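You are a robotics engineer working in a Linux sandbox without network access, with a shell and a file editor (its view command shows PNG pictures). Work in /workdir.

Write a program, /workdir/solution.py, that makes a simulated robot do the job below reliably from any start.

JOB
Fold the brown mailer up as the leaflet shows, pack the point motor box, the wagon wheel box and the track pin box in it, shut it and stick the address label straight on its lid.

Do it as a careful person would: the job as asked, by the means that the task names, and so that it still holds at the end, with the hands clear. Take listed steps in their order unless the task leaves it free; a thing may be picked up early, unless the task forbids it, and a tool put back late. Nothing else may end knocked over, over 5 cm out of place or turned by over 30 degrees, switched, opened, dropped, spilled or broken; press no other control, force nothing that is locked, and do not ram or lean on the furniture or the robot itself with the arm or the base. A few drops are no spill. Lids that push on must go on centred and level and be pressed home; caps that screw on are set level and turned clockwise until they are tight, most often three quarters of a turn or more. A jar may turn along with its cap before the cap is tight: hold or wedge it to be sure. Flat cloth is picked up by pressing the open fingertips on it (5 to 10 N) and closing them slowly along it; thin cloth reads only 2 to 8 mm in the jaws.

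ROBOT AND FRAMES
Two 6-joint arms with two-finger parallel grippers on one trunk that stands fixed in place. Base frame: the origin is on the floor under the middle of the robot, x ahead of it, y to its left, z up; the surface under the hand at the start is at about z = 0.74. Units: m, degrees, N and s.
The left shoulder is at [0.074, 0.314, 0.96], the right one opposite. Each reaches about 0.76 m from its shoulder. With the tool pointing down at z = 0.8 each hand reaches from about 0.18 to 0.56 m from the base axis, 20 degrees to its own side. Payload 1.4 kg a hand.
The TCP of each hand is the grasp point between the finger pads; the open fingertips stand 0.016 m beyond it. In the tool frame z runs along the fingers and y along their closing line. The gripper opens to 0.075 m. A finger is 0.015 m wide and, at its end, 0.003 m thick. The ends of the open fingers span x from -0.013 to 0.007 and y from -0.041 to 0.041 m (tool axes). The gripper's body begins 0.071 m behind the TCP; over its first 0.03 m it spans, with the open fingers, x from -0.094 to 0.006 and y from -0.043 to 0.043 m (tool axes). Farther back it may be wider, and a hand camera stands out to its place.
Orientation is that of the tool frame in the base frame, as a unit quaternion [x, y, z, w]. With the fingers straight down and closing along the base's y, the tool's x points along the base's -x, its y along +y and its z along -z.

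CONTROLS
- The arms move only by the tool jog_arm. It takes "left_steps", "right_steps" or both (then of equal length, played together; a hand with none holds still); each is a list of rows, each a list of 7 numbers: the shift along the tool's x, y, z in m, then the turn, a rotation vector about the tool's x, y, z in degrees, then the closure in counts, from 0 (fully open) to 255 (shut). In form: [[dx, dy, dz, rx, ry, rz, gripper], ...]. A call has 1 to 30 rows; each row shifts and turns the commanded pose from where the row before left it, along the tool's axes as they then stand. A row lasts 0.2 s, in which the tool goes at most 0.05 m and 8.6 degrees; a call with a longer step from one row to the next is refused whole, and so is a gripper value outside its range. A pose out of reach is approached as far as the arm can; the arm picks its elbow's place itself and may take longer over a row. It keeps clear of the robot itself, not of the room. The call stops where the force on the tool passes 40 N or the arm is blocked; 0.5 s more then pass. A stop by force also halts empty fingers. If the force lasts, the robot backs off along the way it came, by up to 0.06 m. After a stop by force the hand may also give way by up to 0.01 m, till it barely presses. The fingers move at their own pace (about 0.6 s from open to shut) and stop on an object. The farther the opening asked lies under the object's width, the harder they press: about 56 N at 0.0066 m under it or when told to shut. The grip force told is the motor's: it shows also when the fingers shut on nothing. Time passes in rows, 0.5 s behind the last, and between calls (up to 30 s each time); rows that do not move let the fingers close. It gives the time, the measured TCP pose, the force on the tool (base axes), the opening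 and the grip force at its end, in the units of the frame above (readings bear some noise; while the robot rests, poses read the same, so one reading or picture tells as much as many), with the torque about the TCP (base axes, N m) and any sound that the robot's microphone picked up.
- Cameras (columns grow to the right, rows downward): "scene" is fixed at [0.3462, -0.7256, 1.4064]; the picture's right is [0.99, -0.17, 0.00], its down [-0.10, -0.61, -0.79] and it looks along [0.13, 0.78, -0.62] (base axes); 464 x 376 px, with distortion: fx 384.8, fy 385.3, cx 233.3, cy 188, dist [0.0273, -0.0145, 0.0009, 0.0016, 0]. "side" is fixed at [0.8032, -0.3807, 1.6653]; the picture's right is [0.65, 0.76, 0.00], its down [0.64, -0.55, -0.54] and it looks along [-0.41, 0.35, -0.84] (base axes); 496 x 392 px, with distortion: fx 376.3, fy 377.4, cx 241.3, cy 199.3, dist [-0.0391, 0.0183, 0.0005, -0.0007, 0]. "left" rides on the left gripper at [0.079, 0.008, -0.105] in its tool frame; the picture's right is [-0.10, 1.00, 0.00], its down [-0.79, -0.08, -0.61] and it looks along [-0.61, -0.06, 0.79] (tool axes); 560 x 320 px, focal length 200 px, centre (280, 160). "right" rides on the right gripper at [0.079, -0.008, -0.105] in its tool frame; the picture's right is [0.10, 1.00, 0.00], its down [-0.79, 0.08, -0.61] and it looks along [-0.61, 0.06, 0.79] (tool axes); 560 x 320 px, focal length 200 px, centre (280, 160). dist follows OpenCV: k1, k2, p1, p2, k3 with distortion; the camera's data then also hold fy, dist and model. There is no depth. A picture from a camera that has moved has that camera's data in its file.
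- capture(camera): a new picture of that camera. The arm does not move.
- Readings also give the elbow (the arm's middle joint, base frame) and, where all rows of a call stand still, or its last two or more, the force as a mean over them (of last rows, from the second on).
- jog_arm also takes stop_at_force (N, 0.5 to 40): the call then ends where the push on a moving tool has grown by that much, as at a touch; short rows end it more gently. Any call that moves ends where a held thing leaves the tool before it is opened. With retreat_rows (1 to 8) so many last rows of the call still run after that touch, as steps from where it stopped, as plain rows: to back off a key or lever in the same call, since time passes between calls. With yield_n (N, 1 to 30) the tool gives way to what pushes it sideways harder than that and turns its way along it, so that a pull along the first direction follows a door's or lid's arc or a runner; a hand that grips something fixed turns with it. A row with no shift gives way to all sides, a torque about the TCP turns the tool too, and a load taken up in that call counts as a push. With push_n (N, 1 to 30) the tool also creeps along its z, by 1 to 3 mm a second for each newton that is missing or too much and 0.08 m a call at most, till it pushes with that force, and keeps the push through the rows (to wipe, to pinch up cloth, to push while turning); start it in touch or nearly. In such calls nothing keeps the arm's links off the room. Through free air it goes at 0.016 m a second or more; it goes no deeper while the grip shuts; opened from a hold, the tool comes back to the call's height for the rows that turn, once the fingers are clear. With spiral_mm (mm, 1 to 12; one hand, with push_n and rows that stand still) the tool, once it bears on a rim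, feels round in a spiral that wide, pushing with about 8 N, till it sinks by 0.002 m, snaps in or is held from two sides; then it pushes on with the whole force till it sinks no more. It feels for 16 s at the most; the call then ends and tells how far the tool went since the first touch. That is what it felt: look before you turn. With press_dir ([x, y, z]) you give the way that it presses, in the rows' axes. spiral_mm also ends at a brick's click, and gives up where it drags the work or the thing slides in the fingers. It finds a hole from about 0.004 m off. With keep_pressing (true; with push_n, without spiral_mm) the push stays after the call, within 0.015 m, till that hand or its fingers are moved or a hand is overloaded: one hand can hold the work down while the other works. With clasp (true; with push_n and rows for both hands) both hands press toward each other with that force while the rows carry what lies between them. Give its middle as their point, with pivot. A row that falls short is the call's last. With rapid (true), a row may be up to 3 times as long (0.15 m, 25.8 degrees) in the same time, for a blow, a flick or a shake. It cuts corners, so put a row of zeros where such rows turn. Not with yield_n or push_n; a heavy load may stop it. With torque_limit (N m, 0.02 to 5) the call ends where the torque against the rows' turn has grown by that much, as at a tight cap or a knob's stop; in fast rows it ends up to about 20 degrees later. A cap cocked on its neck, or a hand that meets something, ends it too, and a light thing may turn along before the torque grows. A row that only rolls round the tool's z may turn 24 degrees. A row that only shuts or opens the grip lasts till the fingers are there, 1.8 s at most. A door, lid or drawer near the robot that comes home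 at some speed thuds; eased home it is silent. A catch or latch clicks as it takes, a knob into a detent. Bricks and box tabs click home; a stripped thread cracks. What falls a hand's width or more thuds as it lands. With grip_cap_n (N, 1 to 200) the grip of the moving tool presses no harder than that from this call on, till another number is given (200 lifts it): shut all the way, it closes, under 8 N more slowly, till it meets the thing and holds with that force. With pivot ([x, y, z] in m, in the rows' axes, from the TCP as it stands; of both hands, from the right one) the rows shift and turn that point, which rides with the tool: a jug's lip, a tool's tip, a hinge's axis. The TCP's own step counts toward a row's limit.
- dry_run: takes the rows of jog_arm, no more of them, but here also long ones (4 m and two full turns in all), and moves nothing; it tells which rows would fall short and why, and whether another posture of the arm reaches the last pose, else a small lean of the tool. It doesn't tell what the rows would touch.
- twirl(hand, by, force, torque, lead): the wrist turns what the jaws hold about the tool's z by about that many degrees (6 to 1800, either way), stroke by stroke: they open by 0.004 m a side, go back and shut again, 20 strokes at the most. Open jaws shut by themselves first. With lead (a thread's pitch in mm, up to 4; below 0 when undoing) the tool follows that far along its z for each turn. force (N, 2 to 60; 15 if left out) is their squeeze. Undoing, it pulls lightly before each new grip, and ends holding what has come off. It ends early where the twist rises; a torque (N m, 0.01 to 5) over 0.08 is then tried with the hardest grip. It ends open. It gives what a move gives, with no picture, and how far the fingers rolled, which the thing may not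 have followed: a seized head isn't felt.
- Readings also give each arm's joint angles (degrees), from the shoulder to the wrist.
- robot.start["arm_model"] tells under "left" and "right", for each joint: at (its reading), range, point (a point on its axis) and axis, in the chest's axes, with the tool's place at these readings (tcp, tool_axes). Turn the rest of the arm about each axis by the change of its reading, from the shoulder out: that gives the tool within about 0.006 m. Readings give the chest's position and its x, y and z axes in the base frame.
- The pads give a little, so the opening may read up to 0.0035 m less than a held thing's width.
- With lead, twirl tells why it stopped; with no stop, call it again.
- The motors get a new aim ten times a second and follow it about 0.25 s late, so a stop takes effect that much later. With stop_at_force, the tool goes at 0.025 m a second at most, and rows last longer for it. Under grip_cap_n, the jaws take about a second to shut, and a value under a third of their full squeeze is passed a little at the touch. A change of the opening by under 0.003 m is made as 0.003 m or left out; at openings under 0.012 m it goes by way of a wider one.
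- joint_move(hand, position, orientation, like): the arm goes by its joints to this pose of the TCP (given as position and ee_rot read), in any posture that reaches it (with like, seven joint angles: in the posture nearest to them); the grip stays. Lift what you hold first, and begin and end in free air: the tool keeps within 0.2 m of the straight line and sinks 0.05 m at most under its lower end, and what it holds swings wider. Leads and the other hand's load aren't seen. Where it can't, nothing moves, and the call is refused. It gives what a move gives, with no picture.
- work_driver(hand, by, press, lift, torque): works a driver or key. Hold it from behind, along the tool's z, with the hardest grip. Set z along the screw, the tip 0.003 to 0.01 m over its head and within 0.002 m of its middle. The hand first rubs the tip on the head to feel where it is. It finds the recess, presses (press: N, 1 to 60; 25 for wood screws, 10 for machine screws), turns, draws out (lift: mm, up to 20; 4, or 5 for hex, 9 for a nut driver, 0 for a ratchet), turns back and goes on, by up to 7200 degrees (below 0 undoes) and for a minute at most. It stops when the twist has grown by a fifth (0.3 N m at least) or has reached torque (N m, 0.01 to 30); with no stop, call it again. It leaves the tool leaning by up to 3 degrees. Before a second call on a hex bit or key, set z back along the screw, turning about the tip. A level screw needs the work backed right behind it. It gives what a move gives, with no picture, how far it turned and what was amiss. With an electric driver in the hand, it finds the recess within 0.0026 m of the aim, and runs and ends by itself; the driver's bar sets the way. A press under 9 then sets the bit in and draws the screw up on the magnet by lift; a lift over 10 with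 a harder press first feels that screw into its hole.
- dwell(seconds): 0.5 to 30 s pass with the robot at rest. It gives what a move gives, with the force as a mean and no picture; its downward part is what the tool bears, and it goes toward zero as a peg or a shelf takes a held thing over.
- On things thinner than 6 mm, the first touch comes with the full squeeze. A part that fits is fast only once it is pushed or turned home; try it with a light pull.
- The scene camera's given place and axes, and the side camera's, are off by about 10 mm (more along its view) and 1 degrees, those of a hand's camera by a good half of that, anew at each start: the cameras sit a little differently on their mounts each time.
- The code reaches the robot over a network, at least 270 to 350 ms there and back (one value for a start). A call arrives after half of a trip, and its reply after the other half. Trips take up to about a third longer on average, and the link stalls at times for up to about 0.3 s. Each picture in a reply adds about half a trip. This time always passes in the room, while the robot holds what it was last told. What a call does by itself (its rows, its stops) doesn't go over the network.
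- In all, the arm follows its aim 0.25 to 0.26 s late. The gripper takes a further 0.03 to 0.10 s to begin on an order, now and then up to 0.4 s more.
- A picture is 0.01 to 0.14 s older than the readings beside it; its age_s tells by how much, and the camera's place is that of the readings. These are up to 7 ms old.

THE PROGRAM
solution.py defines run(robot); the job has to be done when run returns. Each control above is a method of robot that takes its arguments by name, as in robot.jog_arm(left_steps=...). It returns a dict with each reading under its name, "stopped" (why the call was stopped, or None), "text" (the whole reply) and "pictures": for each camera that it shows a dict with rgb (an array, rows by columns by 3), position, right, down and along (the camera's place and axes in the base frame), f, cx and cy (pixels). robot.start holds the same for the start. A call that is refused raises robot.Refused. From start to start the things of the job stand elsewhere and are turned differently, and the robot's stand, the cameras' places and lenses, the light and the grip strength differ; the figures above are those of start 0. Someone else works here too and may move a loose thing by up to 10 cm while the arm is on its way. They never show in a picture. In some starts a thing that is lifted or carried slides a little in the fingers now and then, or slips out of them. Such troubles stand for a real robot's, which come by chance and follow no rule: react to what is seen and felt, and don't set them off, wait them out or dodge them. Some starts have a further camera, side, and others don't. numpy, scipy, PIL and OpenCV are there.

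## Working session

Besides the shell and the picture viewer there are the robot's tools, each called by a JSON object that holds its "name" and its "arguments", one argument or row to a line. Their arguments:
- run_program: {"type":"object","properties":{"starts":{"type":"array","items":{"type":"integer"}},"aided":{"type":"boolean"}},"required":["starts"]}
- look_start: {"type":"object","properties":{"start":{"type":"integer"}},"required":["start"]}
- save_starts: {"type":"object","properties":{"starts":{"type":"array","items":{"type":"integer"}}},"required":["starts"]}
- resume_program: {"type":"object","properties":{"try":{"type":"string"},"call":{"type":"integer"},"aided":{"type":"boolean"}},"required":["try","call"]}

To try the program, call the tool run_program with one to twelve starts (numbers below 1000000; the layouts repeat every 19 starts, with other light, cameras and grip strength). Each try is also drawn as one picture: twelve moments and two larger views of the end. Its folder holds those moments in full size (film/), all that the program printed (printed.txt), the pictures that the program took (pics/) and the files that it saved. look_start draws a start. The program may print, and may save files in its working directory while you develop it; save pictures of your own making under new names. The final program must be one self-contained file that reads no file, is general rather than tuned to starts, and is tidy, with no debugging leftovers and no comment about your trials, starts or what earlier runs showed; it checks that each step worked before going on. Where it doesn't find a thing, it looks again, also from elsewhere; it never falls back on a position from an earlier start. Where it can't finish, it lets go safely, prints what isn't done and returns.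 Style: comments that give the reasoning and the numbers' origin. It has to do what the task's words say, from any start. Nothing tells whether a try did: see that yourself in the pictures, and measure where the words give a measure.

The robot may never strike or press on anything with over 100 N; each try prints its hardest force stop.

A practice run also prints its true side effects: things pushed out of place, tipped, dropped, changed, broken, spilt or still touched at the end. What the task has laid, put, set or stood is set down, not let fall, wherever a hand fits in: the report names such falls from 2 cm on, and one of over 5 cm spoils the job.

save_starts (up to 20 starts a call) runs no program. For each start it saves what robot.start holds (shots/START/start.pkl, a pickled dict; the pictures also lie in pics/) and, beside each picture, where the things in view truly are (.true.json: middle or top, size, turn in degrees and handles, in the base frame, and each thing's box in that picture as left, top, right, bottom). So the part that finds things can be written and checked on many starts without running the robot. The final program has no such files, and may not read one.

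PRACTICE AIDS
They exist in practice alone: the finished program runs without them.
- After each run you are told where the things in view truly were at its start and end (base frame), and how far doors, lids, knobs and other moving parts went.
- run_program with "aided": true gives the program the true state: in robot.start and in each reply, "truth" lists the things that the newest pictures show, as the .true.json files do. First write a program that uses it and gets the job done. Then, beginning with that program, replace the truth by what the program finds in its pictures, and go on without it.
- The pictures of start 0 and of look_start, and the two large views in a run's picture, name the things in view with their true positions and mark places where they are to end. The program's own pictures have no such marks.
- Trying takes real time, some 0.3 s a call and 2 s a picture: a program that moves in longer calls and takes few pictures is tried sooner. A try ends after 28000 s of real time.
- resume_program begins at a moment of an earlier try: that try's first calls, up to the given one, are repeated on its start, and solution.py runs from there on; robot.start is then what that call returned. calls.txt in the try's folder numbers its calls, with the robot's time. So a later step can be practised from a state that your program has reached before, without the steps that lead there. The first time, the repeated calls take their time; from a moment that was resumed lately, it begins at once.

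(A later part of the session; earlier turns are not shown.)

```bash
cd /workdir && cat src/j_close.py
```

```text
# ---------------------------------------------------------------- closing

LID_X = HALF_X + WALL               # the lid's crease on the flat blank
TUCK_X = LID_X + LID
WINGS = [hand + " wing" for hand in HANDS]


def wing_key(job, hand, lid, wing):
    """On a wing from its tip and slightly from outside; this one grip serves to turn both wing and lid."""
    k = SIDE[hand]
    panel = job.mailer.folded({"lid": lid, hand + " wing": wing}).panel(hand + " wing")
    return panel @ astride((LID_X + 62, k * (LID_Y + 43), CARD / 2), (-cosd(33), -k * sind(33), 0), (-sind(33), k * cosd(33), 0))


def wings_in(job):
    job.see("left", {"lid": (-8, 60), **dict.fromkeys(WINGS, (-4, 96))}, least=3, doubt=3)
    return min(job.angles[name] for name in WINGS) > 76 and job.angles["lid"] > 20


def fold_wings(job):
    """Turn both wings in and lower the lid until they stand inside the side walls, which then hold them."""
    rig = job.rig

    def key(hand, lid=None, wing=None):
        """Where the lid leans back, the hands do not follow it: they are at the end of their reach."""
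        return wing_key(job, hand, max(job.angles["lid"], 2) if lid is None else lid, job.angles[hand + " wing"] if wing is None else wing)

    def sweep(lid, wing):
        ends = [(max(job.angles["lid"], 2), lid)] + [(job.angles[name], job.angles[name] if wing is None else wing) for name in WINGS]
        steps = np.linspace(*np.transpose(ends), 2 + int(np.ptp(ends, axis=1).max() / 5))[1:]
        rig.both({hand: [key(hand, step[0], step[1 + i]) for step in steps] for i, hand in enumerate(HANDS)}, 120, 15)
        job.expect(dict(zip(("lid", *WINGS), steps[-1])))

    def act():
        shift_mailer(job, lambda: closing_station(job), move_tray)
        for hand in HANDS:
            job.approach(hand, lambda: withdrawn(key(hand), 45), 30, ranges={"lid": job.angles["lid"] + np.array([-8, 8])})
            job.busy.add(hand)
        rig.both({hand: [key(hand)] for hand in HANDS}, 80, 12)
        for hand in HANDS:
            rig.pinch(hand, 0.8, 4.5)
        if job.angles["lid"] < 12:
            sweep(62, None)         # so that the lid will rest at some 30 degrees, and keep the wings in
        sweep(10, None)
        sweep(10, 90.5)
        sweep(41, 90.3)
        rig.play({hand: [(arm.aim_q, 24)] for hand, arm in job.arms.items()}, may_stop=True)
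        rig.both({hand: [withdrawn(key(hand), 45)] for hand in HANDS}, 80, 15)
        job.busy.clear()
        job.expect({"lid": 36, **dict.fromkeys(WINGS, 87)})

    job.insist("turning the wings in", act, lambda: wings_in(job))


def tuck_key(job, lid, tuck, twist):
    """On the tuck flap from its left edge, so that the last joint turns it; `twist` turns the hand about the vertical."""
    T = job.mailer.folded({"lid": lid, "tuck": tuck}).panel("tuck") @ astride((TUCK_X + 44, 62, CARD / 2), (0, -1, 0), (1, 0, 0))
    return about(carry(T, TIP), UP, twist) @ T


def take_flap(job):
    """Pinch the tuck flap's left edge; returns the hand's twist."""
    posture = (10, 50, 110, -50, 10, 110)       # the wrist lies level, turned as far in as it goes

    def beside(twist):
        """The wrist does not turn as far back as the flap stands; the closing jaws gather it in."""
        keys = [tuck_key(job, job.angles["lid"], tuck, twist) for tuck in (job.angles["tuck"], max(job.angles["tuck"], 14))]
        return pose(keys[0][:3, 3], keys[1][:3, :3])

    # The wrist's middle joint goes no lower than 2 degrees and loses 5 on the way, so it starts at 9 however the mailer lies.
    a, b = (job.arms["left"].solve(beside(twist), posture)[0][4] for twist in (15, 25))
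    twist = np.clip(15 + (9 - a) * 10 / max(b - a, 5), -6, 24)
    job.approach("left", lambda: withdrawn(beside(twist), 40), 40, like=posture,
                 ranges={name: job.angles[name] + np.array([-8, 8]) for name in ("lid", "tuck")}, doubt=3)
    gathered = tuck_key(job, job.angles["lid"] + 2, max(job.angles["tuck"], 14), twist)
    job.rig.go("left", beside(twist), (gathered, 10), speed=60, slack=25)
    job.rig.pinch("left", 0.8, 4.5)
    return twist


def crease_tuck(job):
    """Bend the tuck flap until it stands at about 50 degrees; a right fingertip keeps the lid from giving way."""
    rig = job.rig

    def prop(back):
        """The hand leans far to its own side, which keeps the elbow bent."""
        point = carry(unfold({**job.angles, "lid": job.angles["lid"] + 1})["lid"], (LID_X + 30, -35, -back))
        return job.frame @ tool(point, (0, 42), 90, CORNER + (0, 2, 0))

    def act():
        job.approach("right", lambda: prop(20), 0)
        rig.go("right", prop(0), speed=40)
        rig.settle("right")
        job.busy.add("right")
        twist = take_flap(job)
        lid, tuck = max(job.angles["lid"] - 2, 38), max(job.angles["tuck"], 14)
        job.expect({"lid": lid, "tuck": 54})
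        rig.go("left", *(tuck_key(job, lid, a, twist) for a in (*np.linspace(tuck, 98, 7)[1:], 84, 70, 54)), speed=70, slack=25)
        job.release("left", 25, 40)
        rig.go("right", prop(30))
        job.busy.clear()
        job.expect({"tuck": 48})

    def check():
        job.see("left", {"lid": (20, 80), "tuck": (-10, 90)}, least=2)
        return job.angles["tuck"] > 32

    job.insist("creasing the tuck flap", act, check)


def reset_lid(job):
    """Draw the mailer back to its place by the flap, and lift the lid.

    Pushing on the lid drives the mailer away, and a lid that has gone down with the flap outside
    stays there by the wings' friction.
    """
    twist, lid, tuck = take_flap(job), job.angles["lid"], max(job.angles["tuck"], 30)
    home = pose(gap(job.frame, closing_station(job))[:3]) @ job.frame       # the wrist has no room to turn it too
    carry_along(job, "left", lambda: tuck_key(job, lid, tuck, twist), home)
    if lid > 46:
        way = (*np.linspace(lid, 26, 5)[1:], 40)        # its crease springs back by some 15 degrees
        job.rig.go("left", *(tuck_key(job, a, max(tuck, 40), twist) for a in way), speed=60, slack=25)
        job.expect({"lid": 40, "tuck": max(tuck, 40)})
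    job.release("left", 25, 40)
    job.see("left", {"lid": (20, 80), "tuck": (-10, 90)}, least=2)


def vee_key(job, lid, tuck, r=54.0, off=3.0, lean=None, opening=None):
    """The left hand's open fingertips: one on the tuck flap, r from its crease, and one so far off the lid.

    With lean and opening given, only the fingertip on the lid is kept in place.
    """
    panels = unfold({"back": 90, "lid": lid, "tuck": tuck})
    on_tuck, on_lid = carry(panels["tuck"], (TUCK_X + r, 20, 0)), carry(panels["lid"], (TUCK_X - 36, 20, -off))
    point, finger = (on_tuck, -1) if lean is None else (on_lid, 1)
    if lean is None:
        span, normal = on_lid - on_tuck, panels["lid"][:3, 2]
        lean = max(0, np.degrees(np.arctan2(span[2], span[0])))
        opening = np.clip(span @ normal / (normal @ (cosd(lean), 0, sind(lean))), 0 if tuck > 70 else 58, OPEN)
    R = turn((0, -lean, 0)) @ fork((0, 0, 0), 0, 25, -90)[:3, :3]
    return job.frame @ pose(point - R @ (CORNER + (0, finger * opening / 2, 0)), R), opening


def tuck_tip(job):
    """How far the tuck flap's tip is inside the front wall, and how far above it."""
    x, _, z = carry(unfold(job.angles)["tuck"], (TUCK_X + 68, 0, 0))
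    return x + HALF_X - CARD / 2, z - WALL


def tucked(job):
    inside, above = tuck_tip(job)
    return above < -3 and (inside > -4 or job.angles["lid"] > 83)     # a flap left outside holds the lid at 75


def tuck_in(job):
    """Bend the tuck flap to 120 degrees, at which its tip passes inside the front wall, and lower the lid.

    The light mailer slides back under this push until it meets a right fingertip. The lid gives way too,
    and the left fingertip slips on the flap, so each step is watched.
    """
    rig, arm = job.rig, job.arms["left"]

    def behind(back):
        return job.frame @ pose((HALF_X + 4 + back, -22, 64), turn((0, 10, 0))) @ fork((0, 0, 0), 0, 52, 90, CORNER)

    def felt(name, crease, finger):
        """The angle at which this panel would lie against a left fingertip."""
        corners = block((-2, 8), [finger * arm.opening / 2], [16])
        x, _, z = carry(inverse(job.mailer.folded({name: 0}).panel(name)) @ arm.now(), corners).T
        return np.degrees(np.arctan2(z - CARD / 2, x - crease)).max()

    def spot():
        """How far from its crease the fingertip is on the flap."""
        return carry(inverse(job.mailer.panel("tuck")) @ arm.now(), CORNER - (0, arm.opening / 2, 0))[0] - TUCK_X

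    def look():
        """The hand hides much of the lid and a wing hides the flap, so the fingertips' places count for more than the pictures."""
        lid = felt("lid", LID_X, 1)
        job.expect({"lid": lid + 3})
        tuck = felt("tuck", TUCK_X, -1)
        job.expect({"tuck": tuck})
        fit = job.see("left", {"lid": (lid - 3, max(lid + 16, 84)), "tuck": (min(tuck - 50, 25), tuck + 10)}, least=3, doubt=3)
        job.expect({"lid": max(job.angles["lid"], felt("lid", LID_X, 1) - 1)})
        tuck = felt("tuck", TUCK_X, -1)
        if job.angles["tuck"] < min(tuck - 22, 90) and fit.leads["tuck"] > 10:
            raise Trouble("the flap has slipped from under the finger")
        job.expect({"tuck": tuck})
        B_LOG("    felt", 0, job.angles["lid"], tuck)
        if tuck_tip(job)[0] < -15 and (job.angles["lid"] > 62 or spot() < 28):     # pushing on would only sink it farther
            raise Trouble("the lid gives way before the flap does")

    def steer(push, most, off, *way):
        """Lead the spot of the flap that the fingertip is on to where it lies at these angles.

        The command leads the hand by some 12 mm, mostly for the joints' friction; `push` is the share of that which is kept.
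        """
        finger, flap, r = CORNER - (0, arm.opening / 2, 0), job.mailer.panel("tuck"), np.clip(spot(), 20, 58)
        lead = carry(between(arm.now(), arm.true(arm.aim_q), push), finger) - carry(flap, (TUCK_X + r, 20, 0))
        B_LOG("    steer", 0, r, lead, np.array(tuck_tip(job)))
        rig.go("left", *((pose(lead) @ T, w) for T, w in (vee_key(job, *step, min(r, most), off) for step in way)), speed=50, slack=15)
        look()

    job.approach("right", lambda: withdrawn(behind(10), 35), 0)
    rig.go("right", behind(10), speed=40)
    job.busy.add("right")
    lid, tuck = job.angles["lid"], job.angles["tuck"]
    job.approach("left", lambda: vee_key(job, lid - 1, tuck - 15)[0], vee_key(job, lid - 1, tuck - 15)[1])
    job.busy.add("left")
    if np.linalg.norm(gap(job.arms["right"].now(), behind(0))[:3]) > 35:
        raise Trouble("the mailer has moved away")
    rig.go("right", job.arms["right"].pressing(behind(0), -job.frame[:3, 0]), speed=25)
    keys = [vee_key(job, *step) for step in np.linspace((lid + 2, tuck), (51, 92), 4)]
    rig.go("left", *((arm.pressing(T, 1.5 * job.frame[:3, 0]), w) for T, w in keys), speed=50, slack=15)
    look()
    for _ in range(5):
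        steer(1, 58, 3, (job.angles["lid"] - 3, job.angles["tuck"] + 8), (46, min(job.angles["tuck"] + 32, 122)))
        if tuck_tip(job)[0] > 6:
            break
    for off in (-2, -5, -8):    # now the other fingertip leads; let go too early, the tip would spring out over the wall
        if tuck_tip(job)[0] > 2 and tuck_tip(job)[1] > -13:
            steer(0.3, 36, off, ((job.angles["lid"] + 67) / 2, 118), (67, 112))
    if not tucked(job):
        raise Trouble("the flap's tip does not get inside the front wall")
    rig.go("right", behind(10), withdrawn(behind(15), 70), slack=30)
    # The flap is let go before the lid sinks on: bent in too far, its tip would land on the boxes.
    way = ((min(job.angles["lid"] + 3, 69), 28, 56), (69, 20, 62), (71, 12, OPEN))
    rig.go("left", *(vee_key(job, a, 112, 36, 0, lean, w) for a, lean, w in way), speed=50, slack=15)
    job.expect({"lid": 70, "tuck": 100})
    job.busy.discard("right")
    job.park("right")
    rig.go("left", *(vee_key(job, a, 90, 36, 0, (90 - a) / 2, OPEN) for a in (77, 84, 90)), slack=15, stop_at_force=14)
    job.expect({"lid": 86, "tuck": 90})
    job.lift("left")


def press_lid(job):
    """The flap's friction holds the lid wherever it is left, so its front edge is pressed onto the walls; says if it got there."""
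    def key(z):
        return job.frame @ tool((-38, 0, z), (12, -12))

    job.approach("left", lambda: key(110), 0)
    job.rig.go("left", key(TOP + 8), key(TOP), speed=40)
    job.rig.bear("left", 10)
    home = carry(job.arms["left"].now(), TIP)[2] < TABLE + TOP     # 10 N sink a shut lid by some 4 mm
    job.expect({"lid": 91})
    job.lift("left")
    return home


def closing_station(job):
    """Far enough out for the hands to lie level beside the lid, and near enough to reach behind it with the elbow well bent."""
    return job.station((452, -10, 0), (5, 12, 2))


def close(job):
    felt = [False]

    def act():
        if job.angles["lid"] < 25 and not wings_in(job):
            fold_wings(job)
        if (job.angles["lid"] > 52 or job.frame[0, 3] > 478 or abs(job.frame[1, 3]) > 60) and not tucked(job):
            reset_lid(job)
        if job.angles["tuck"] < 32:
            crease_tuck(job)
        if not tucked(job):
            tuck_in(job)
        felt.append(press_lid(job))

    def check():
        """In the pictures the walls' top edges can pass for a shut lid's, so it must have been felt to be down as well."""
        job.see("left", {"lid": (-8, 94 if felt[-1] else 82), "tuck": (20, 120)}, least=2)
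        return felt[-1] and job.angles["lid"] > 83 and tucked(job)      # the pictures err by up to 5 degrees

    fold_wings(job)
    B_MARK(job, "wings")
    crease_tuck(job)
    B_MARK(job, "tuck")
    job.insist("shutting the lid", act, check)
    job.expect({"lid": 91, "tuck": 90})
    B_MARK(job, "shut")
```

```bash
cd /workdir && cat src/d2_things.py && cat body.txt && cat mk
```

```text
# ---------------------------------------------------------------- seeing the other things

def marks(points, facing, weight):
    """Rows of a template: a point, the side that it is seen from, and how far the thing's look is expected there."""
    points = np.reshape(points, (-1, 3))
    return np.c_[points, np.broadcast_to(facing, points.shape), np.broadcast_to(weight, len(points))]


def slab_marks(length, width, height, depths, middle=0.0):
    """Template of a block whose top is at z = 0: points just inside and outside its outline, at several depths."""
    rows = []
    for out, half, span in (((1, 0, 0), length, width), ((-1, 0, 0), length, width),
                            ((0, 1, 0), width, length), ((0, -1, 0), width, length)):
        out = np.array(out, float)
        edge = out * half / 2 + np.outer(np.linspace(-0.42, 0.42, 7), np.cross(UP, out) * span) + (middle, 0, 0)
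        for d in depths:
            # The outline runs along the foot of a side that faces the camera, and along the top of the others.
            rows += [marks(edge - d * out, UP, 1), marks(edge + d * out, -out, -1),
                     marks(edge + d * out - height * UP, out, -1), marks(edge - (height - min(d, height / 2)) * UP, out, 1)]
    return np.vstack(rows)


def masked(view, mailer, panels):
    """The view with these panels of the mailer counted as hidden."""
    view = copy(view)
    view.hidden = view.hidden.copy()
    for name in panels:
        cover(view, carry(mailer.panel(name), SLABS[name].pieces[0]))
    return view


def ramp(x, width):
    return np.clip(x / width, -1, 1).astype(np.float32)


def brown(view):
    """Card is 0.46 redder than blue by the table's measure, the board 0.3; the dark and the boxes are left out."""
    return ramp(np.minimum.reduce([view.red - view.blue - 0.2, 0.6 - view.red, view.light + 1.6]), 0.12)


def whiteness(view):
    """Each pixel's light as a share of the brightest near it, with print and other thin dark things wiped out."""
    light = cv2.morphologyEx(view.light, cv2.MORPH_CLOSE, np.ones((11 if view.hand else 3,) * 2, np.uint8))
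    return np.exp(light - cv2.dilate(light, np.ones((161 if view.hand else 61,) * 2, np.uint8)))


class Thing:
    """A thing that is found by its look; its frame lies in the middle of its top unless said otherwise."""

    def __init__(self, name, looks, template, solid, top, region, yaws, size=None, rough=None):
        """The template's marks hug the edges; the rough one's, if there is one, lie well inside the faces.

        Each of the looks turns a view into a picture of likeness, -1 to 1, and has its own column of weights.
        """
        self.name, self.looks, self.template, self.solid, self.size = name, looks, template, Solid(solid), size
        self.top, self.region, self.yaws, self.frame = top, region, yaws, None
        self.rough, self.least = (template, 0.4) if rough is None else (rough, 0.58)    # the share that must agree

    def agreement(self, views, images, places, template):
        """For places (x, y, yaw, z): how much more speaks for each than for a chance likeness, and how much was in sight."""
        c, s = cosd(places[:, 2:3]), sind(places[:, 2:3])
        X, facing = (np.stack([c * x - s * y, s * x + c * y, z + 0 * c], -1) for x, y, z in (template.T[:3], template.T[3:6]))
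        X += places[:, None, [0, 1, 3]]
        score, support = np.zeros((2, len(places)))
        for view, image in zip(views, images):
            uv = view.pixels(X)
            seen = view.shows(uv) & (view.depth(X) > 25) & (((view.pose[:3, 3] - X) * facing).sum(-1) > 0)
            seen = seen * np.minimum(view.f[0] / np.maximum(view.depth(X), 25), 1.2) ** 2     # a near view tells more
            for look, weights in zip(image, template.T[6:]):
                score += (seen * view.sample(uv, look)) @ weights
                support += seen @ abs(weights)
        return score - 0.6 * self.least * support, support

    def climb(self, views, images, template, place, steps, rounds):
        """Step to the best neighbouring place, with steps that halve whenever none is better."""
        moves = np.unique(np.stack(np.meshgrid(*[(-1, 0, 1)] * 4), -1).reshape(-1, 4) * steps, axis=0)
        for _ in range(4 * rounds):
            score, support = self.agreement(views, images, place + moves, template)
            best = score.argmax()
            place = place + moves[best]
            if not moves[best].any():
                moves, rounds = moves / 2, rounds - 1
                if not rounds:
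                    break
        return score[best], place

    def images(self, views):
        return [[look(view) for look in self.looks] for view in views]

    def places(self, views):
        """The likeliest frames in the thing's whole region."""
        images = self.images(views)
        x0, x1, y0, y1 = self.region
        spots = block(range(x0, x1, 10), range(y0, y1, 10), [0]) @ np.eye(3, 4) + (0, 0, 0, self.top)
        if self.size:       # where nothing of the right look is near, there is no need to try
            ring = marks(block((-14, 0, 14), (-14, 0, 14), [0]), UP, 1)
            score, support = self.agreement(views, images, spots, ring)
            spots = spots[score > -0.85 * support]
        places = (spots[::1 if self.size else 3, None] + np.outer(self.yaws, (0, 0, 1, 0))).reshape(-1, 4)
        few = self.rough[::1 + len(self.rough) // 70]
        score = np.concatenate([[]] + [self.agreement(views, images, places[i:i + 3000], few)[0] for i in range(0, len(places), 3000)])
        seeds = []
        for place in places[np.argsort(-score)[:400]]:
            if len(seeds) < 8 and all(np.linalg.norm(place - seed) > 22 for seed in seeds):
                seeds.append(place)
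        return [level(*seed) for seed in seeds]

    def slid(self, view, held, way):
        """The shift from `held` of a thing in the jaws, which leave it free only along this level way and up."""
        shifts = block(range(-16, 11), [0], range(-6, 5, 2)) @ np.array([way, way, UP])
        places = np.vstack([np.c_[held[:2, 3] + shifts[:, :2], [yaw_of(held) + yaw] * len(shifts), held[2, 3] + shifts[:, 2]]
                            for yaw in (0, 180)])
        score, support = self.agreement([view], self.images([view]), places, self.template)
        best = score.argmax()
        return shifts[best % len(shifts)] * (score[best] > 0.2 * support[best])

    def find(self, views, near=None, rise=0.0, lenient=False, rough=True):
        """Look near a frame, or else all over; with `rise` the height is sought too. Says if it was seen."""
        images = self.images(views)

        def best(frames):
            tries = [self.climb(views, images, self.rough, np.r_[T[:2, 3], yaw_of(T), T[2, 3]], (6, 6, 6, 0), 2) for T in frames]
            return max(tries, key=lambda t: t[0])[1]

        frames = self.places(views) if near is None else [near]
        if not frames:
            return False
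        places = [best(frames)]
        if rough and max(self.yaws) > 180:      # a box's coloured side is easily taken for the stripe on its top
            places = [best(level(*places[0]) @ level(x, y, yaw, 0) for x, y in ((0, 0), (0, 14), (0, -14), (0, 28), (0, -28), (28, 0), (-28, 0)))
                      for yaw in (0, 180)]
        place = max((self.climb(views, images, self.template, place, (3, 3, 3, rise), 5) for place in places), key=lambda t: t[0])[1]
        (score,), (support,) = self.agreement(views, images, place[None], self.rough)
        points = carry(level(*place), self.rough[:, :3])
        in_sight = np.any([view.sees(points) for view in views], axis=0).mean()
        self.quality = (score + 0.6 * self.least * support) / max(support, 0.05 * abs(self.rough[:, 6:]).sum()) * min(in_sight / 0.55, 1)
        seen = self.quality > self.least - 0.1 * lenient
        if seen:
            self.frame = level(*place)
        return seen


def pale(view):
    """The boxes' printed band is at most 0.2 redder than blue by the table's measure, their board 0.36."""
    return ramp(np.minimum(0.26 - view.red + view.blue, (view.light + 0.9) / 3), 0.1)


def box(name, size, colour):
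    """A box has one colour, but for a pale band along its top, from 7 to 60 per cent of its width."""
    length, width, height = size
    stripes = [block(np.linspace(-0.4, 0.4, 7) * length, np.multiply(across, width), [0]) for across in ((-0.35, 0.03), (0.16, 0.42))]
    template = np.r_[slab_marks(*size, (1, 3, 7)), marks(np.vstack(stripes), UP, 1)]
    template = np.c_[template, -0.4 * (template[:, 6] < 0)]
    across = np.where(template[:, 5] > 0, template[:, 1] / width, 1)
    template[across < 0.1, 6:] = -0.5, 1
    return Thing(name, [colour, pale], template[across > -0.42], [block((-length / 2, length / 2), (-width / 2, width / 2), (-height, 0))],
                 TABLE + BOARD + height, (150, 830, -330, 660), range(0, 360, 20), size)


BOARD = 6.0         # thickness of the board that the boxes lie on
FEEDER = 75.0       # height of the label's feeder
CURL = 2.0          # and of the label's free end above it


def other_things():
    """The boxes, largest first, the label on its feeder, the board and the leaflet; measures are from pictures."""
    boxes = [box("point motor box", (85, 50, 17), lambda v: ramp(np.minimum(-0.07 - v.red, 0.3 - abs(v.blue)), 0.08)),
             box("wagon wheel box", (75, 45, 16), lambda v: ramp(np.minimum.reduce([-0.32 - v.blue - v.red, 0.45 - v.red, v.light + 1]), 0.2)),
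             box("track pin box", (60, 40, 16), lambda v: ramp(v.red + 0.3 * v.blue - 0.4, 0.25))]
    # The white label's last 24 mm stand out over the near edge of the feeder, and curl up a little. The
    # feeder has under 0.45 of the label's light and the table 0.7 to 0.85, so each needs a look of its own.
    label, feeder = slab_marks(80, 60, 0, (0.7, 2, 6)), slab_marks(118, 120, FEEDER, (8,), 43) * (1, 1, 1, 1, 1, 1, -0.7)
    label = label[(label[:, 6] < 0) | (label[:, 5] > 0)]
    label[:, 2] = np.interp(label[:, 0], (-40, -16), (CURL, 0))
    label = np.r_[label, feeder[(feeder[:, 0] > 0) | (feeder[:, 2] < -9)], marks(block((55, 75), (-40, -20, 0, 20, 40), [0]), UP, -3)]
    free = (label[:, 0] < -8) & (label[:, 2] >= 0)
    label = np.c_[label[:, :6], label[:, 6] * ~free, label[:, 6] * free]
    faces = np.r_[marks(block((-2, 14, 30), (-20, 0, 20), [0]), UP, 3), marks(block((0, 25), (-45, 45), [0]), UP, -3),
                  marks(block((55, 85), (-45, 0, 45), [0]), UP, -2), marks(block((-28,), (-20, 0, 20), [0]), UP, 1),
                  slab_marks(118, 120, FEEDER, (14,), 43).reshape(16, 7, 7)[np.arange(16) % 4 > 0, 1::2].reshape(-1, 7) * (1, 1, 1, 1, 1, 1, -1)]
    label = Thing("label", [lambda v: ramp(whiteness(v) - 0.56, 0.14), lambda v: ramp(whiteness(v) - 0.87, 0.07)], label,
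                  [block((-16, 102), (-60, 60), (-FEEDER, 0)), block((-41, 0), (-31, 31), (-2, 1))],
                  TABLE + FEEDER, (230, 680, -620, -120), range(-50, 51, 10), (80, 60, 0), faces)
    board = Thing("board", [lambda v: ramp(np.maximum(v.red - v.blue - 0.15, -0.15 - v.red), 0.1)], slab_marks(110, 240, BOARD, (3, 10)),
                  [block((-55, 55), (-120, 120), (-BOARD, 0))], TABLE + BOARD, (200, 780, 130, 600), range(0, 180, 10), (110, 240, BOARD))
    # The leaflet's frame is the middle of its foot; it leans at 60 degrees and has ten dark pictures in three rows.
    slope = turn((0, -60, 0))
    pictures = np.r_[block((140, 225), (-153, -52, 52, 153), [0]), block([55], (-85, 102), [0]), block([55], (-145, 80), [0])]
    paper = np.r_[block((188, 115), (-195, -98, 4, 104, 200), [0]), block((20, 55), (-190, -20, 25, 185), [0])]
    sheet = np.r_[marks(pictures @ slope.T, slope[:, 2], -1.5), marks(paper @ slope.T, slope[:, 2], 1)]
    leaflet = Thing("leaflet", [lambda v: ramp(v.light - cv2.blur(v.light, (41, 41)), 0.15)], sheet,
                    [np.r_[block((0, 165), (-212, 212), [0]), block([155], (-212, 212), [268])]], TABLE, (540, 950, -250, 250), range(-30, 31, 6))
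    return boxes, label, board, leaflet


def mailer_thing(mailer):
    """The mailer in its present shape as a thing to look for: it is brown all over."""
    flat = block(range(-120, 310, 16), range(-232, 240, 16), [CARD])
    points = np.vstack([carry(T, flat[covers(name, flat[:, :2])]) for name, T in unfold(mailer.angles).items()])
    return Thing("mailer", [brown], marks(points, UP, 1), SLABS["floor"].pieces, TABLE, (180, 600, -250, 250), range(-45, 46, 5), (1, 1, 1))
survey(job)
mode=int(job.frame[0,3]*7)%4; log('MODE',mode); real=H.lib.tuck_in; put=H.lib.put_box
def forced(job):
    H.lib.tuck_in=real; H.lib.press_lid(job); raise Trouble('forced')
def dropped(job,box,place,grip,across):
    if 'wheel' not in box.name: return put(job,box,place,grip,across)
    H.lib.put_box=put; arm=job.arms['left']; box.frame=None
    job.rig.go('left',raised(arm.true(arm.aim_q),45),slack=20)
    job.travel('left',job.frame@pose((-35,112,75))@grip,0); job.rig.grasp('left',OPEN,grip_cap_n=200); raise Trouble('forced drop')
if mode==1: H.lib.tuck_in=forced
if mode==2: H.lib.UPRIGHT=92.4
if mode==3: H.lib.put_box=dropped
>fold_ends
#!/usr/bin/env python3
"""mk 'body' | mk RUN_START:tag 'body' [RUN_START:tag 'body' ...]   ('>stage' in a body runs all stages from there on)"""
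import sys,re
ST=['survey','fold_ends','fold_sides','pack','close','stick_label']
a=sys.argv[1:]; a=['',a[0]] if len(a)==1 else a
s="import os; os.environ['OPENBLAS_NUM_THREADS']='1'\nimport sys; sys.path.insert(0,'/workdir')\nimport h as H\nfrom h import *\ncv2.setNumThreads(1)\n"; cases=[]
for i,(ck,body) in enumerate(zip(a[::2],a[1::2])):
    body=re.sub(r'>(\w+)(?:\.\.(\w+))?$',lambda m:'\n'.join(f'{x}(job)' for x in ST[ST.index(m[1]):ST.index(m[2] or ST[-1])+1]),body)
    s+=f"def body{i}(job):\n"+''.join('    '+l+'\n' for l in body.split('\n')); p=None
    if ck:
        d,t=ck.split(':'); p=f"/workdir/runs/{d.replace('_','_start')}/ck_{t}.pkl"
        print(d,[l[:22] for l in open(p.rsplit('/',1)[0]+'/log.txt') if l.startswith('CHECK '+t+' ')])
    cases.append(f"({p!r},body{i})")
open('/workdir/solution.py','w').write(s+f"def run(robot): pick(robot,[{','.join(cases)}])\n")
```

```bash
cd /workdir && cat src/f_job.py
```

```text
# ---------------------------------------------------------------- what is known, and the basic moves

SAG = 5.5       # degrees by which the back wall stands steeper when the floor is flat than when the blank is tipped
LOOKOUTS = ((420, 330, 0), (340, 200, -50), (330, 400, 50), (520, 250, -60), (400, 60, -75), (330, 120, -120))


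class Job:
    """What is known of the table, and the moves that every step is made of."""

    def __init__(self, robot):
        self.rig = Rig(robot)
        self.arms = self.rig.arms
        self.mailer, self.tipped = None, False
        self.edge = 0.0             # the table reaches at least this near the robot
        self.boxes, self.label, self.board, self.leaflet = other_things()
        self.rests = {}
        self.busy = set()           # hands that hold the mailer and must stay

    @property
    def frame(self):
        return self.mailer.frame

    @property
    def angles(self):
        return self.mailer.angles

    def expect(self, angles):
        self.mailer = self.mailer.folded(angles)

    def obstacles(self):
        things = (*self.boxes, self.label, self.board, self.leaflet)
        return {t.name: (t.solid, t.frame) for t in things if t.frame is not None}

    def world(self, mailer=None):
        return {**self.obstacles(), **(panels_of(mailer or self.lying(self.tipped)) if self.mailer else {})}

    def cameras(self, first=None):
        return list(dict.fromkeys([first or "scene", *self.rig.fixed, *HANDS]))

    # ---- looking

    def lying(self, tipped):
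        """While its back wall is half up, the blank may tip back until the lid lies on the table."""
        return self.mailer.folded({"floor": self.angles["back"] - SAG, "back": 0}) if tipped else self.mailer

    def see(self, first=None, ranges=None, least=1, doubt=2.0):
        """Fit the mailer anew, taking one camera after another until its place and the angles with these ranges are certain.

        What a hand's camera shows of that arm's error becomes its trim, so that hand and mailer
        agree where they are about to meet.
        """
        ranges, cameras = ranges or {}, self.cameras(first)

        def measured(tipped, frame):
            wanted = {"floor" if tipped and name == "back" else name: span for name, span in ranges.items()}
            return measure(views, Mailer(frame, self.lying(tipped).angles), wanted)

        def lid_down():
            return fit.angles["back"] < 8 < self.angles["back"] - 7 and fit.angles["floor"] < 10

        views = [self.rig.look(camera) for camera in cameras[:least - 1]]
        for camera in cameras[least - 1:]:
            views.append(self.rig.look(camera))
            fit = measured(self.tipped, self.frame)
            if fit.met > 70 and fit.share > 0.6 and not lid_down() and all(fit.doubt[c] < doubt and n > 10 for c, n in fit.leads.items()):
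                break
        else:
            for tipped in (False, True)[:1 + (15 < self.angles["back"] < 50)]:
                if (fit.share < 0.7 or lid_down()) and tipped != self.tipped:
                    fit = max(fit, measured(tipped, self.frame), key=lambda f: f.score)
                if fit.share < 0.55:    # it has been pushed, or someone has moved it
                    shape = self.lying(tipped)
                    moved = max((fit_mailer(views, Mailer(frame, shape.angles), (12, 12, 0, 0, 0, 5), only=~moved_by(ranges))
                                 for frame in mailer_thing(shape).places(views)), key=lambda f: f.score, default=fit)
                    fit = max(fit, measured(tipped, moved.frame), key=lambda f: f.score)
            if fit.share < 0.4 or fit.met < 60:
                raise Trouble("the mailer is not to be seen in the shape expected")
        for view, found in zip(views, fit.cameras):
            if view.hand and view.hand not in self.busy:
                self.arms[view.hand].trim = found @ inverse(view.pose) @ self.arms[view.hand].trim
        self.mailer = Mailer(fit.frame, {**self.angles, **{c: fit.angles[c] for name in fit.leads for c in alike(name, 0)}, "floor": 0})
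        self.tipped = fit.angles["floor"] > 10
        if self.tipped:
            self.expect({"back": fit.angles["floor"] + SAG})
        return fit

    def spot(self, thing, hand, fixed=False):
        """Find a thing where it was, else anywhere; if need be, the hands go to look from other places."""
        views = [self.rig.look(camera) for camera in (self.rig.fixed if fixed else [hand])]
        rise = 2 * (thing in self.boxes and not fixed)      # a box may lie on something else than its board
        if thing.frame is not None and thing.find(views, thing.frame, rise) and thing.quality > 0.55:
            return
        views += [] if fixed else [self.rig.look(camera) for camera in self.rig.fixed]
        for spy, target in [(None, None)] + [(h, tool((x, y * SIDE[h], 920), (15, 0), facing * SIDE[h]))
                                              for h in (hand, other_hand(hand)) for x, y, facing in LOOKOUTS]:
            if spy and spy not in self.busy:
                q, miss = self.arms[spy].reach(target)
                if miss > 10 or min(self.room(spy, q, OPEN).values()) < 15:
                    continue
                self.travel(spy, target, OPEN)
                views = [self.rig.look(camera) for camera in (spy, *self.rig.fixed)]
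            if thing.find(views):
                return
        raise Trouble(f"the {thing.name} is nowhere to be seen")

    # ---- moving through free air

    def room(self, hand, q, opening):
        return Posture(self.arms[hand], q, opening).room(self.world(), Posture(self.arms[other_hand(hand)]))

    def travel(self, hand, target, opening=None, like=None, yielding=False):
        """Go round everything to a pose; the other hand makes way if it has to and is free to."""
        arm, other = self.arms[hand], other_hand(hand)
        opening = arm.grip if opening is None else opening
        if np.linalg.norm(gap(arm.true(arm.aim_q), target)) > 70:
            arm.trim = np.eye(4)
        goal, miss = arm.reach(target) if like is None else arm.solve(target, like)
        if miss > 15:
            raise Trouble(f"the {hand} hand cannot reach {np.round(target[:3, 3])}")
        for guard in (0, 12, 24):
            arm.unbias()
            way, stays = None, yielding or other in self.busy or self.parked(other)
            if stays or self.room(hand, goal, opening)["other arm"] > 70:
                ways = (route(arm, goal, opening, self.world(), Posture(self.arms[other]), guard, keep) for keep in (18, 9)[:1 + stays])
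                way = next(filter(None, ways), None)
            if way is None and not stays:
                self.travel(other, self.rest(other), yielding=True)
                continue
            if way is None:
                break
            stopped = self.rig.play({hand: self.rig.thin(arm, [(q, opening) for q in way])}, may_stop=True)
            if not stopped or "blocked" in stopped and np.linalg.norm(gap(arm.now(), target)) < 20:
                return
            if "reach" not in stopped:
                raise Trouble(f"the {hand} arm was stopped on its way: {stopped}")
        raise Trouble(f"the {hand} hand finds no free way to {np.round(target[:3, 3])}")

    def rest(self, hand):
        """Where a hand waits: aside, facing the mailer, and hiding the least of it from the fixed cameras."""
        if hand not in self.rests:
            arm, k = self.arms[hand], SIDE[hand]
            eyes = np.array([View(self.rig.robot.start["pictures"][c]).told[:3, 3] for c in self.rig.fixed])[:, None, None]
            rays = unit(block(range(280, 560, 40), range(-180, 181, 60), [780])[:, None] - eyes)

            def hidden(T):
                balls, radii = arm.links(arm.reach(T)[0])
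                balls, radii = np.r_[balls, [carry(T, (-30, 0, -80))]], np.r_[radii, 70]
                return (np.linalg.norm(cross(rays, balls - eyes), axis=-1) < radii + 10).any(-1).mean()

            self.rests[hand] = min((tool((x, k * y, 950), (20 * cosd(facing), -20 * k * sind(facing)), -facing * k) for x, y, facing in
                                    ((320, 370, 65), (270, 470, 50), (200, 540, 30), (440, 400, 70))), key=lambda T: round(8 * hidden(T)))
        return self.rests[hand]

    def parked(self, hand):
        return np.linalg.norm(gap(self.arms[hand].now(), self.rest(hand))) < 50

    def park(self, *hands):
        for hand in hands or HANDS:
            if not self.parked(hand):
                self.travel(hand, self.rest(hand))

    def approach(self, hand, key, opening, like=None, thing=None, **looking):
        """Go to the pose that `key` gives for the mailer, or the thing, as it then is, and look again from there."""
        for _ in range(3):
            target = key()
            self.travel(hand, target, opening, like)
            arrived = self.arms[hand].aim_q
            if thing:
                self.spot(thing, hand)      # which may send the hand off to look
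            else:
                self.see(hand, **looking)
            if self.arms[hand].aim_q is arrived and np.linalg.norm(gap(target, key())) < 12:
                self.rig.go(hand, key(), slack=15)
                return self.rig.settle(hand)
        raise Trouble("it does not stay where it was seen")

    def rating(self, hand, keys, opening, ignore=(), enough=8.0, spare=12.0):
        """The least room, up to enough, that a hand has at these (pose, mailer); it counts against them if they are barely in reach."""
        arm = self.arms[hand]
        worst, q = enough, arm.reach(keys[0][0])[0]
        for target, mailer in keys:
            q, miss = arm.solve(target, q)
            farther = arm.solve(pose(spare * unit((target[:3, 3] - arm.points[0]) * (1, 1, 0))) @ target, q)[1]
            room = Posture(arm, q, opening).room(self.world(mailer))
            worst = min(worst, enough - miss - farther / 3 + 0.5, *(v for n, v in room.items() if not n.startswith(("fingers table", *ignore))))
        return worst

    def feasible(self, hand, options, opening, ignore=(), enough=8.0, spare=12.0):
        """The first of the options (value, keys) that has enough room, else the best."""
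        rated = []
        for value, keys in options:
            rated.append((self.rating(hand, keys, opening, ignore, enough, spare), value))
            if rated[-1][0] >= enough:
                break
        return max(rated, key=lambda r: r[0])[1]

    # ---- holding and letting go

    def hold(self, hand, spots, force, against, shapes=({},), z=CARD + 1):
        """Press the card down with the shut fingertips, in a posture that leaves room for the other hand's poses."""
        arm, other, k = self.arms[hand], self.arms[other_hand(hand)], SIDE[hand]
        if self.tipped:
            self.let_go(hand)       # a wall that it has just let go of may have risen between its fingers
        q = other.reach(against[0])[0]
        postures = [Posture(other, q := other.solve(T, q)[0], 50) for T in against]
        worlds = [self.world(self.mailer.folded(shape)) for shape in shapes]

        under = ["fingers table"] + ["fingers " + n for n, T in unfold({**self.angles, **shapes[0]}).items() if abs(T[2, 2]) > 0.999]

        def key(choice, up):
            inward, spot, forward, facing = choice
            return self.frame @ tool((*spot, z + up), (forward, -k * inward), -k * facing)

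        def room(choice):
            q, miss = arm.reach(key(choice, 8))
            mine = Posture(arm, q, 0)
            rooms = [v + 12 * (n in under) for world in worlds for n, v in mine.room(world).items()]
            # A nearly straight elbow lurches, and its force readings mean nothing.
            spare = STRETCH * (1 - cosd((q[2] - STRAIGHT) / 2)) - max(arm.overreach(mine.tool), -3)
            return min(20 - miss, spare + 4, *rooms, *(mine.from_arm(p) - 5 for p in postures))

        rated = []
        for choice in product((12, 25, 40), spots, (5, -5, 15, 28), (0, 30, 60, 90)):
            rated.append((room(choice), choice))
            if rated[-1][0] > 16:
                break
        choice = max(rated)[1]
        B_LOG("    hold", round(max(rated)[0]), choice)
        self.approach(hand, lambda: key(choice, 12 + self.tilt(choice[1][0])), 0)
        self.press(hand, key(choice, 0), force)

    def tilt(self, x):
        """How far above the table the floor may stand at this x; a tipped blank leans by up to 37 degrees."""
        return self.tipped * (HALF_X + 10 - x) * 0.75

    def press(self, hand, target, force):
        self.busy.add(hand)
        self.tipped = False
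        self.rig.touch(hand, target, force=force)

    def lift(self, *hands):
        for hand in hands:
            here = self.arms[hand].now()
            self.rig.go(hand, here, raised(here, 25), slack=30, may_stop=True)
            self.busy.discard(hand)
            if self.arms[hand].now()[2, 3] < here[2, 3] + 5:
                raise Trouble(f"the {hand} hand cannot rise")

    def release(self, hand, opening=16, distance=45):
        """Open the jaws and draw the fingers straight back."""
        self.rig.grasp(hand, opening, may_stop=True)
        self.rig.go(hand, withdrawn(self.arms[hand].true(self.arms[hand].aim_q), distance), slack=40)
        self.busy.discard(hand)

    def let_go(self, *hands):
        """After a mishap: free these hands, or both, and take them out of the way."""
        hands = hands or HANDS
        self.busy -= set(hands)
        for hand in hands:
            arm = self.arms[hand]
            arm.load = None
            if not self.parked(hand):
                self.rig.go(hand, (arm.now(), min(arm.opening + 14, OPEN)), may_stop=True, slack=40, grip_cap_n=200)
                here = arm.now()

                def room(way):
                    return sum(min(self.room(hand, arm.solve(pose(t * way) @ here, arm.q)[0], arm.grip).values()) for t in (0.3, 0.6, 1))

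                ways = [45 * unit(a * UP - b * here[:3, 2] + (c, 0, 0)) for a, b, c in ((0.3, 1, 0), (1, 1, 0), (1, 0, 0), (1, 0, 0.7))]
                self.rig.go(hand, pose(max(ways, key=room)) @ here, speed=60, may_stop=True, slack=60)
        for hand in hands:
            try:
                self.park(hand)
            except Trouble:     # hemmed in, as far as is known; above it all there is room
                self.rig.go(hand, raised(self.arms[hand].now(), 90), speed=60, may_stop=True, slack=90)
        self.park(*hands)

    def insist(self, what, act, check, tries=4):
        """Act until the check says that it has worked."""
        upset = False
        for attempt in range(tries + 1):
            try:
                if upset:
                    self.let_go()
                if attempt and check():
                    return
                upset = False
                if attempt < tries:
                    act()
            except (Trouble, self.rig.robot.Refused) as trouble:
                print(f"{what}: {trouble}")
                upset = True
        raise Defeat(what)

    # ---- where to work

    def station(self, nominal, leeway, shapes=({},), hands=(), front=45.0):
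        """A frame near the nominal (x, y, yaw) at which the mailer's shapes and these hand poses (in its frame) clear its neighbours.

        The table must reach `front` mm nearer than its middle. Where the mailer will do as it lies, that is the answer.
        """
        outlines = [np.vstack([carry(T, SLABS[n].points[::3]) for n, T in unfold({**self.angles, **s}).items()]) for s in ({}, *shapes)]
        grips = [carry(T, solid.points[::3]) for T, opening in hands for solid in hand_solids(opening)]
        points, here = np.vstack(outlines + grips), np.r_[self.frame[:2, 3], yaw_of(self.frame)]

        def crowding(place, points, margin):
            return sum(max(margin - solid.distance(carry(inverse(T) @ level(*place), points)).min(), 0) ** 2
                       for solid, T in (*self.obstacles().values(), (STAND, pose((14, 0, 0))))) / 9

        def cost(place):
            on_the_way = sum(crowding(here + t * (place - here), outlines[0], 6) for t in (0.3, 0.65))
            return ((((place - nominal) / leeway) ** 2).sum() + crowding(place, points, 16) + on_the_way
                    + max(self.edge + front - place[0], 0) ** 2 / 16)

        moves = block(*[(-1, 0, 1)] * 3) * leeway
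        place = min([here, *(nominal + 1.5 * moves), *(nominal + np.outer((-4, -3, 3, 4), (0, leeway[1], 0)))], key=cost)
        for scale in (1, 1, 0.5, 0.5, 0.25, 0.25):
            place = min(place + scale * moves, key=cost)
        return self.frame if cost(here) < cost(place) + 1.5 else level(*place)


# ---------------------------------------------------------------- the survey

# Postures from which a hand looks at the blank: shift from the anchor, lean and facing (all for
# the left hand), and opening. They differ in every joint, so that each joint's error shows.
SIGHTS = (((0, 0, 170), (15, -15), -20, 75), ((-20, 50, 110), (0, 0), 0, 0), ((0, 150, 90), (5, -48), 0, 75),
          ((-10, 60, 110), (45, -10), 10, 75), ((40, -30, 110), (30, -10), 30, 0), ((0, 20, 100), (15, -15), -80, 75),
          ((-60, 0, 130), (20, 5), -120, 0), ((60, 40, 90), (35, -25), -40, 75))


def find_neighbours(job, views):
    """Find what lies round the mailer, so that it can be kept clear of."""
    views = [masked(view, job.mailer, PANELS) for view in views]
    for thing in (job.leaflet, *job.boxes, job.board):
        if not thing.find([view for view in views if not view.hand]):
            thing.find(views, lenient=True)
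    job.spot(job.label, "right", fixed=True)
    job.park()


def survey(job):
    """Find the flat blank, and learn from it how the arms and cameras truly stand."""
    rig = job.rig
    job.park("left", "right")
    for _ in range(3):
        views = [rig.look(c) for c in job.cameras()]
        blank = mailer_thing(Mailer(np.eye(4)))
        if not blank.find(views, lenient=True):
            continue
        job.mailer = Mailer(blank.frame)
        job.leaflet.find(views)
        sights = [sight(view, job.mailer) for view in views]
        anchor = np.clip(job.frame[:3, 3], (350, -30, TABLE), (400, 30, TABLE))
        for hand, k in SIDE.items():
            for (x, y, z), lean, facing, opening in SIGHTS:
                target = tool(anchor + (x, k * y, z), (lean[0], k * lean[1]), k * facing)
                q, miss = job.arms[hand].reach(target)
                if miss < 10 and min(job.room(hand, q, opening).values()) > 20:
                    job.travel(hand, target, opening)
                    sights.append(sight(rig.look(hand), job.mailer))
            job.park(hand)
        # The sightings fit together only if the blank has lain still meanwhile.
        again = sight(rig.look("scene"), job.mailer)
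        if not sights[0] or not again or np.linalg.norm(inverse(again[1])[:3, 3] - inverse(sights[0][1])[:3, 3]) > 3:
            continue
        sights = [s for s in sights if s]
        if all(sum(s[0].hand == hand for s in sights) >= 4 for hand in HANDS):
            job.mailer = Mailer(calibrate(rig, sights, job.frame))
            for view, seen, _ in sights:
                view.pose = job.frame @ seen
            find_neighbours(job, [s[0] for s in sights])
            # The blank lay with its nearest corner no more than about 20 mm over the table's edge.
            job.edge = min(carry(T, SLABS[n].points)[:, 0].min() for n, T in zip(PANELS, job.mailer.panels)) + 20
            B_MARK(job, "cal")
            return
    raise Trouble("the flat blank was not seen well enough")
```

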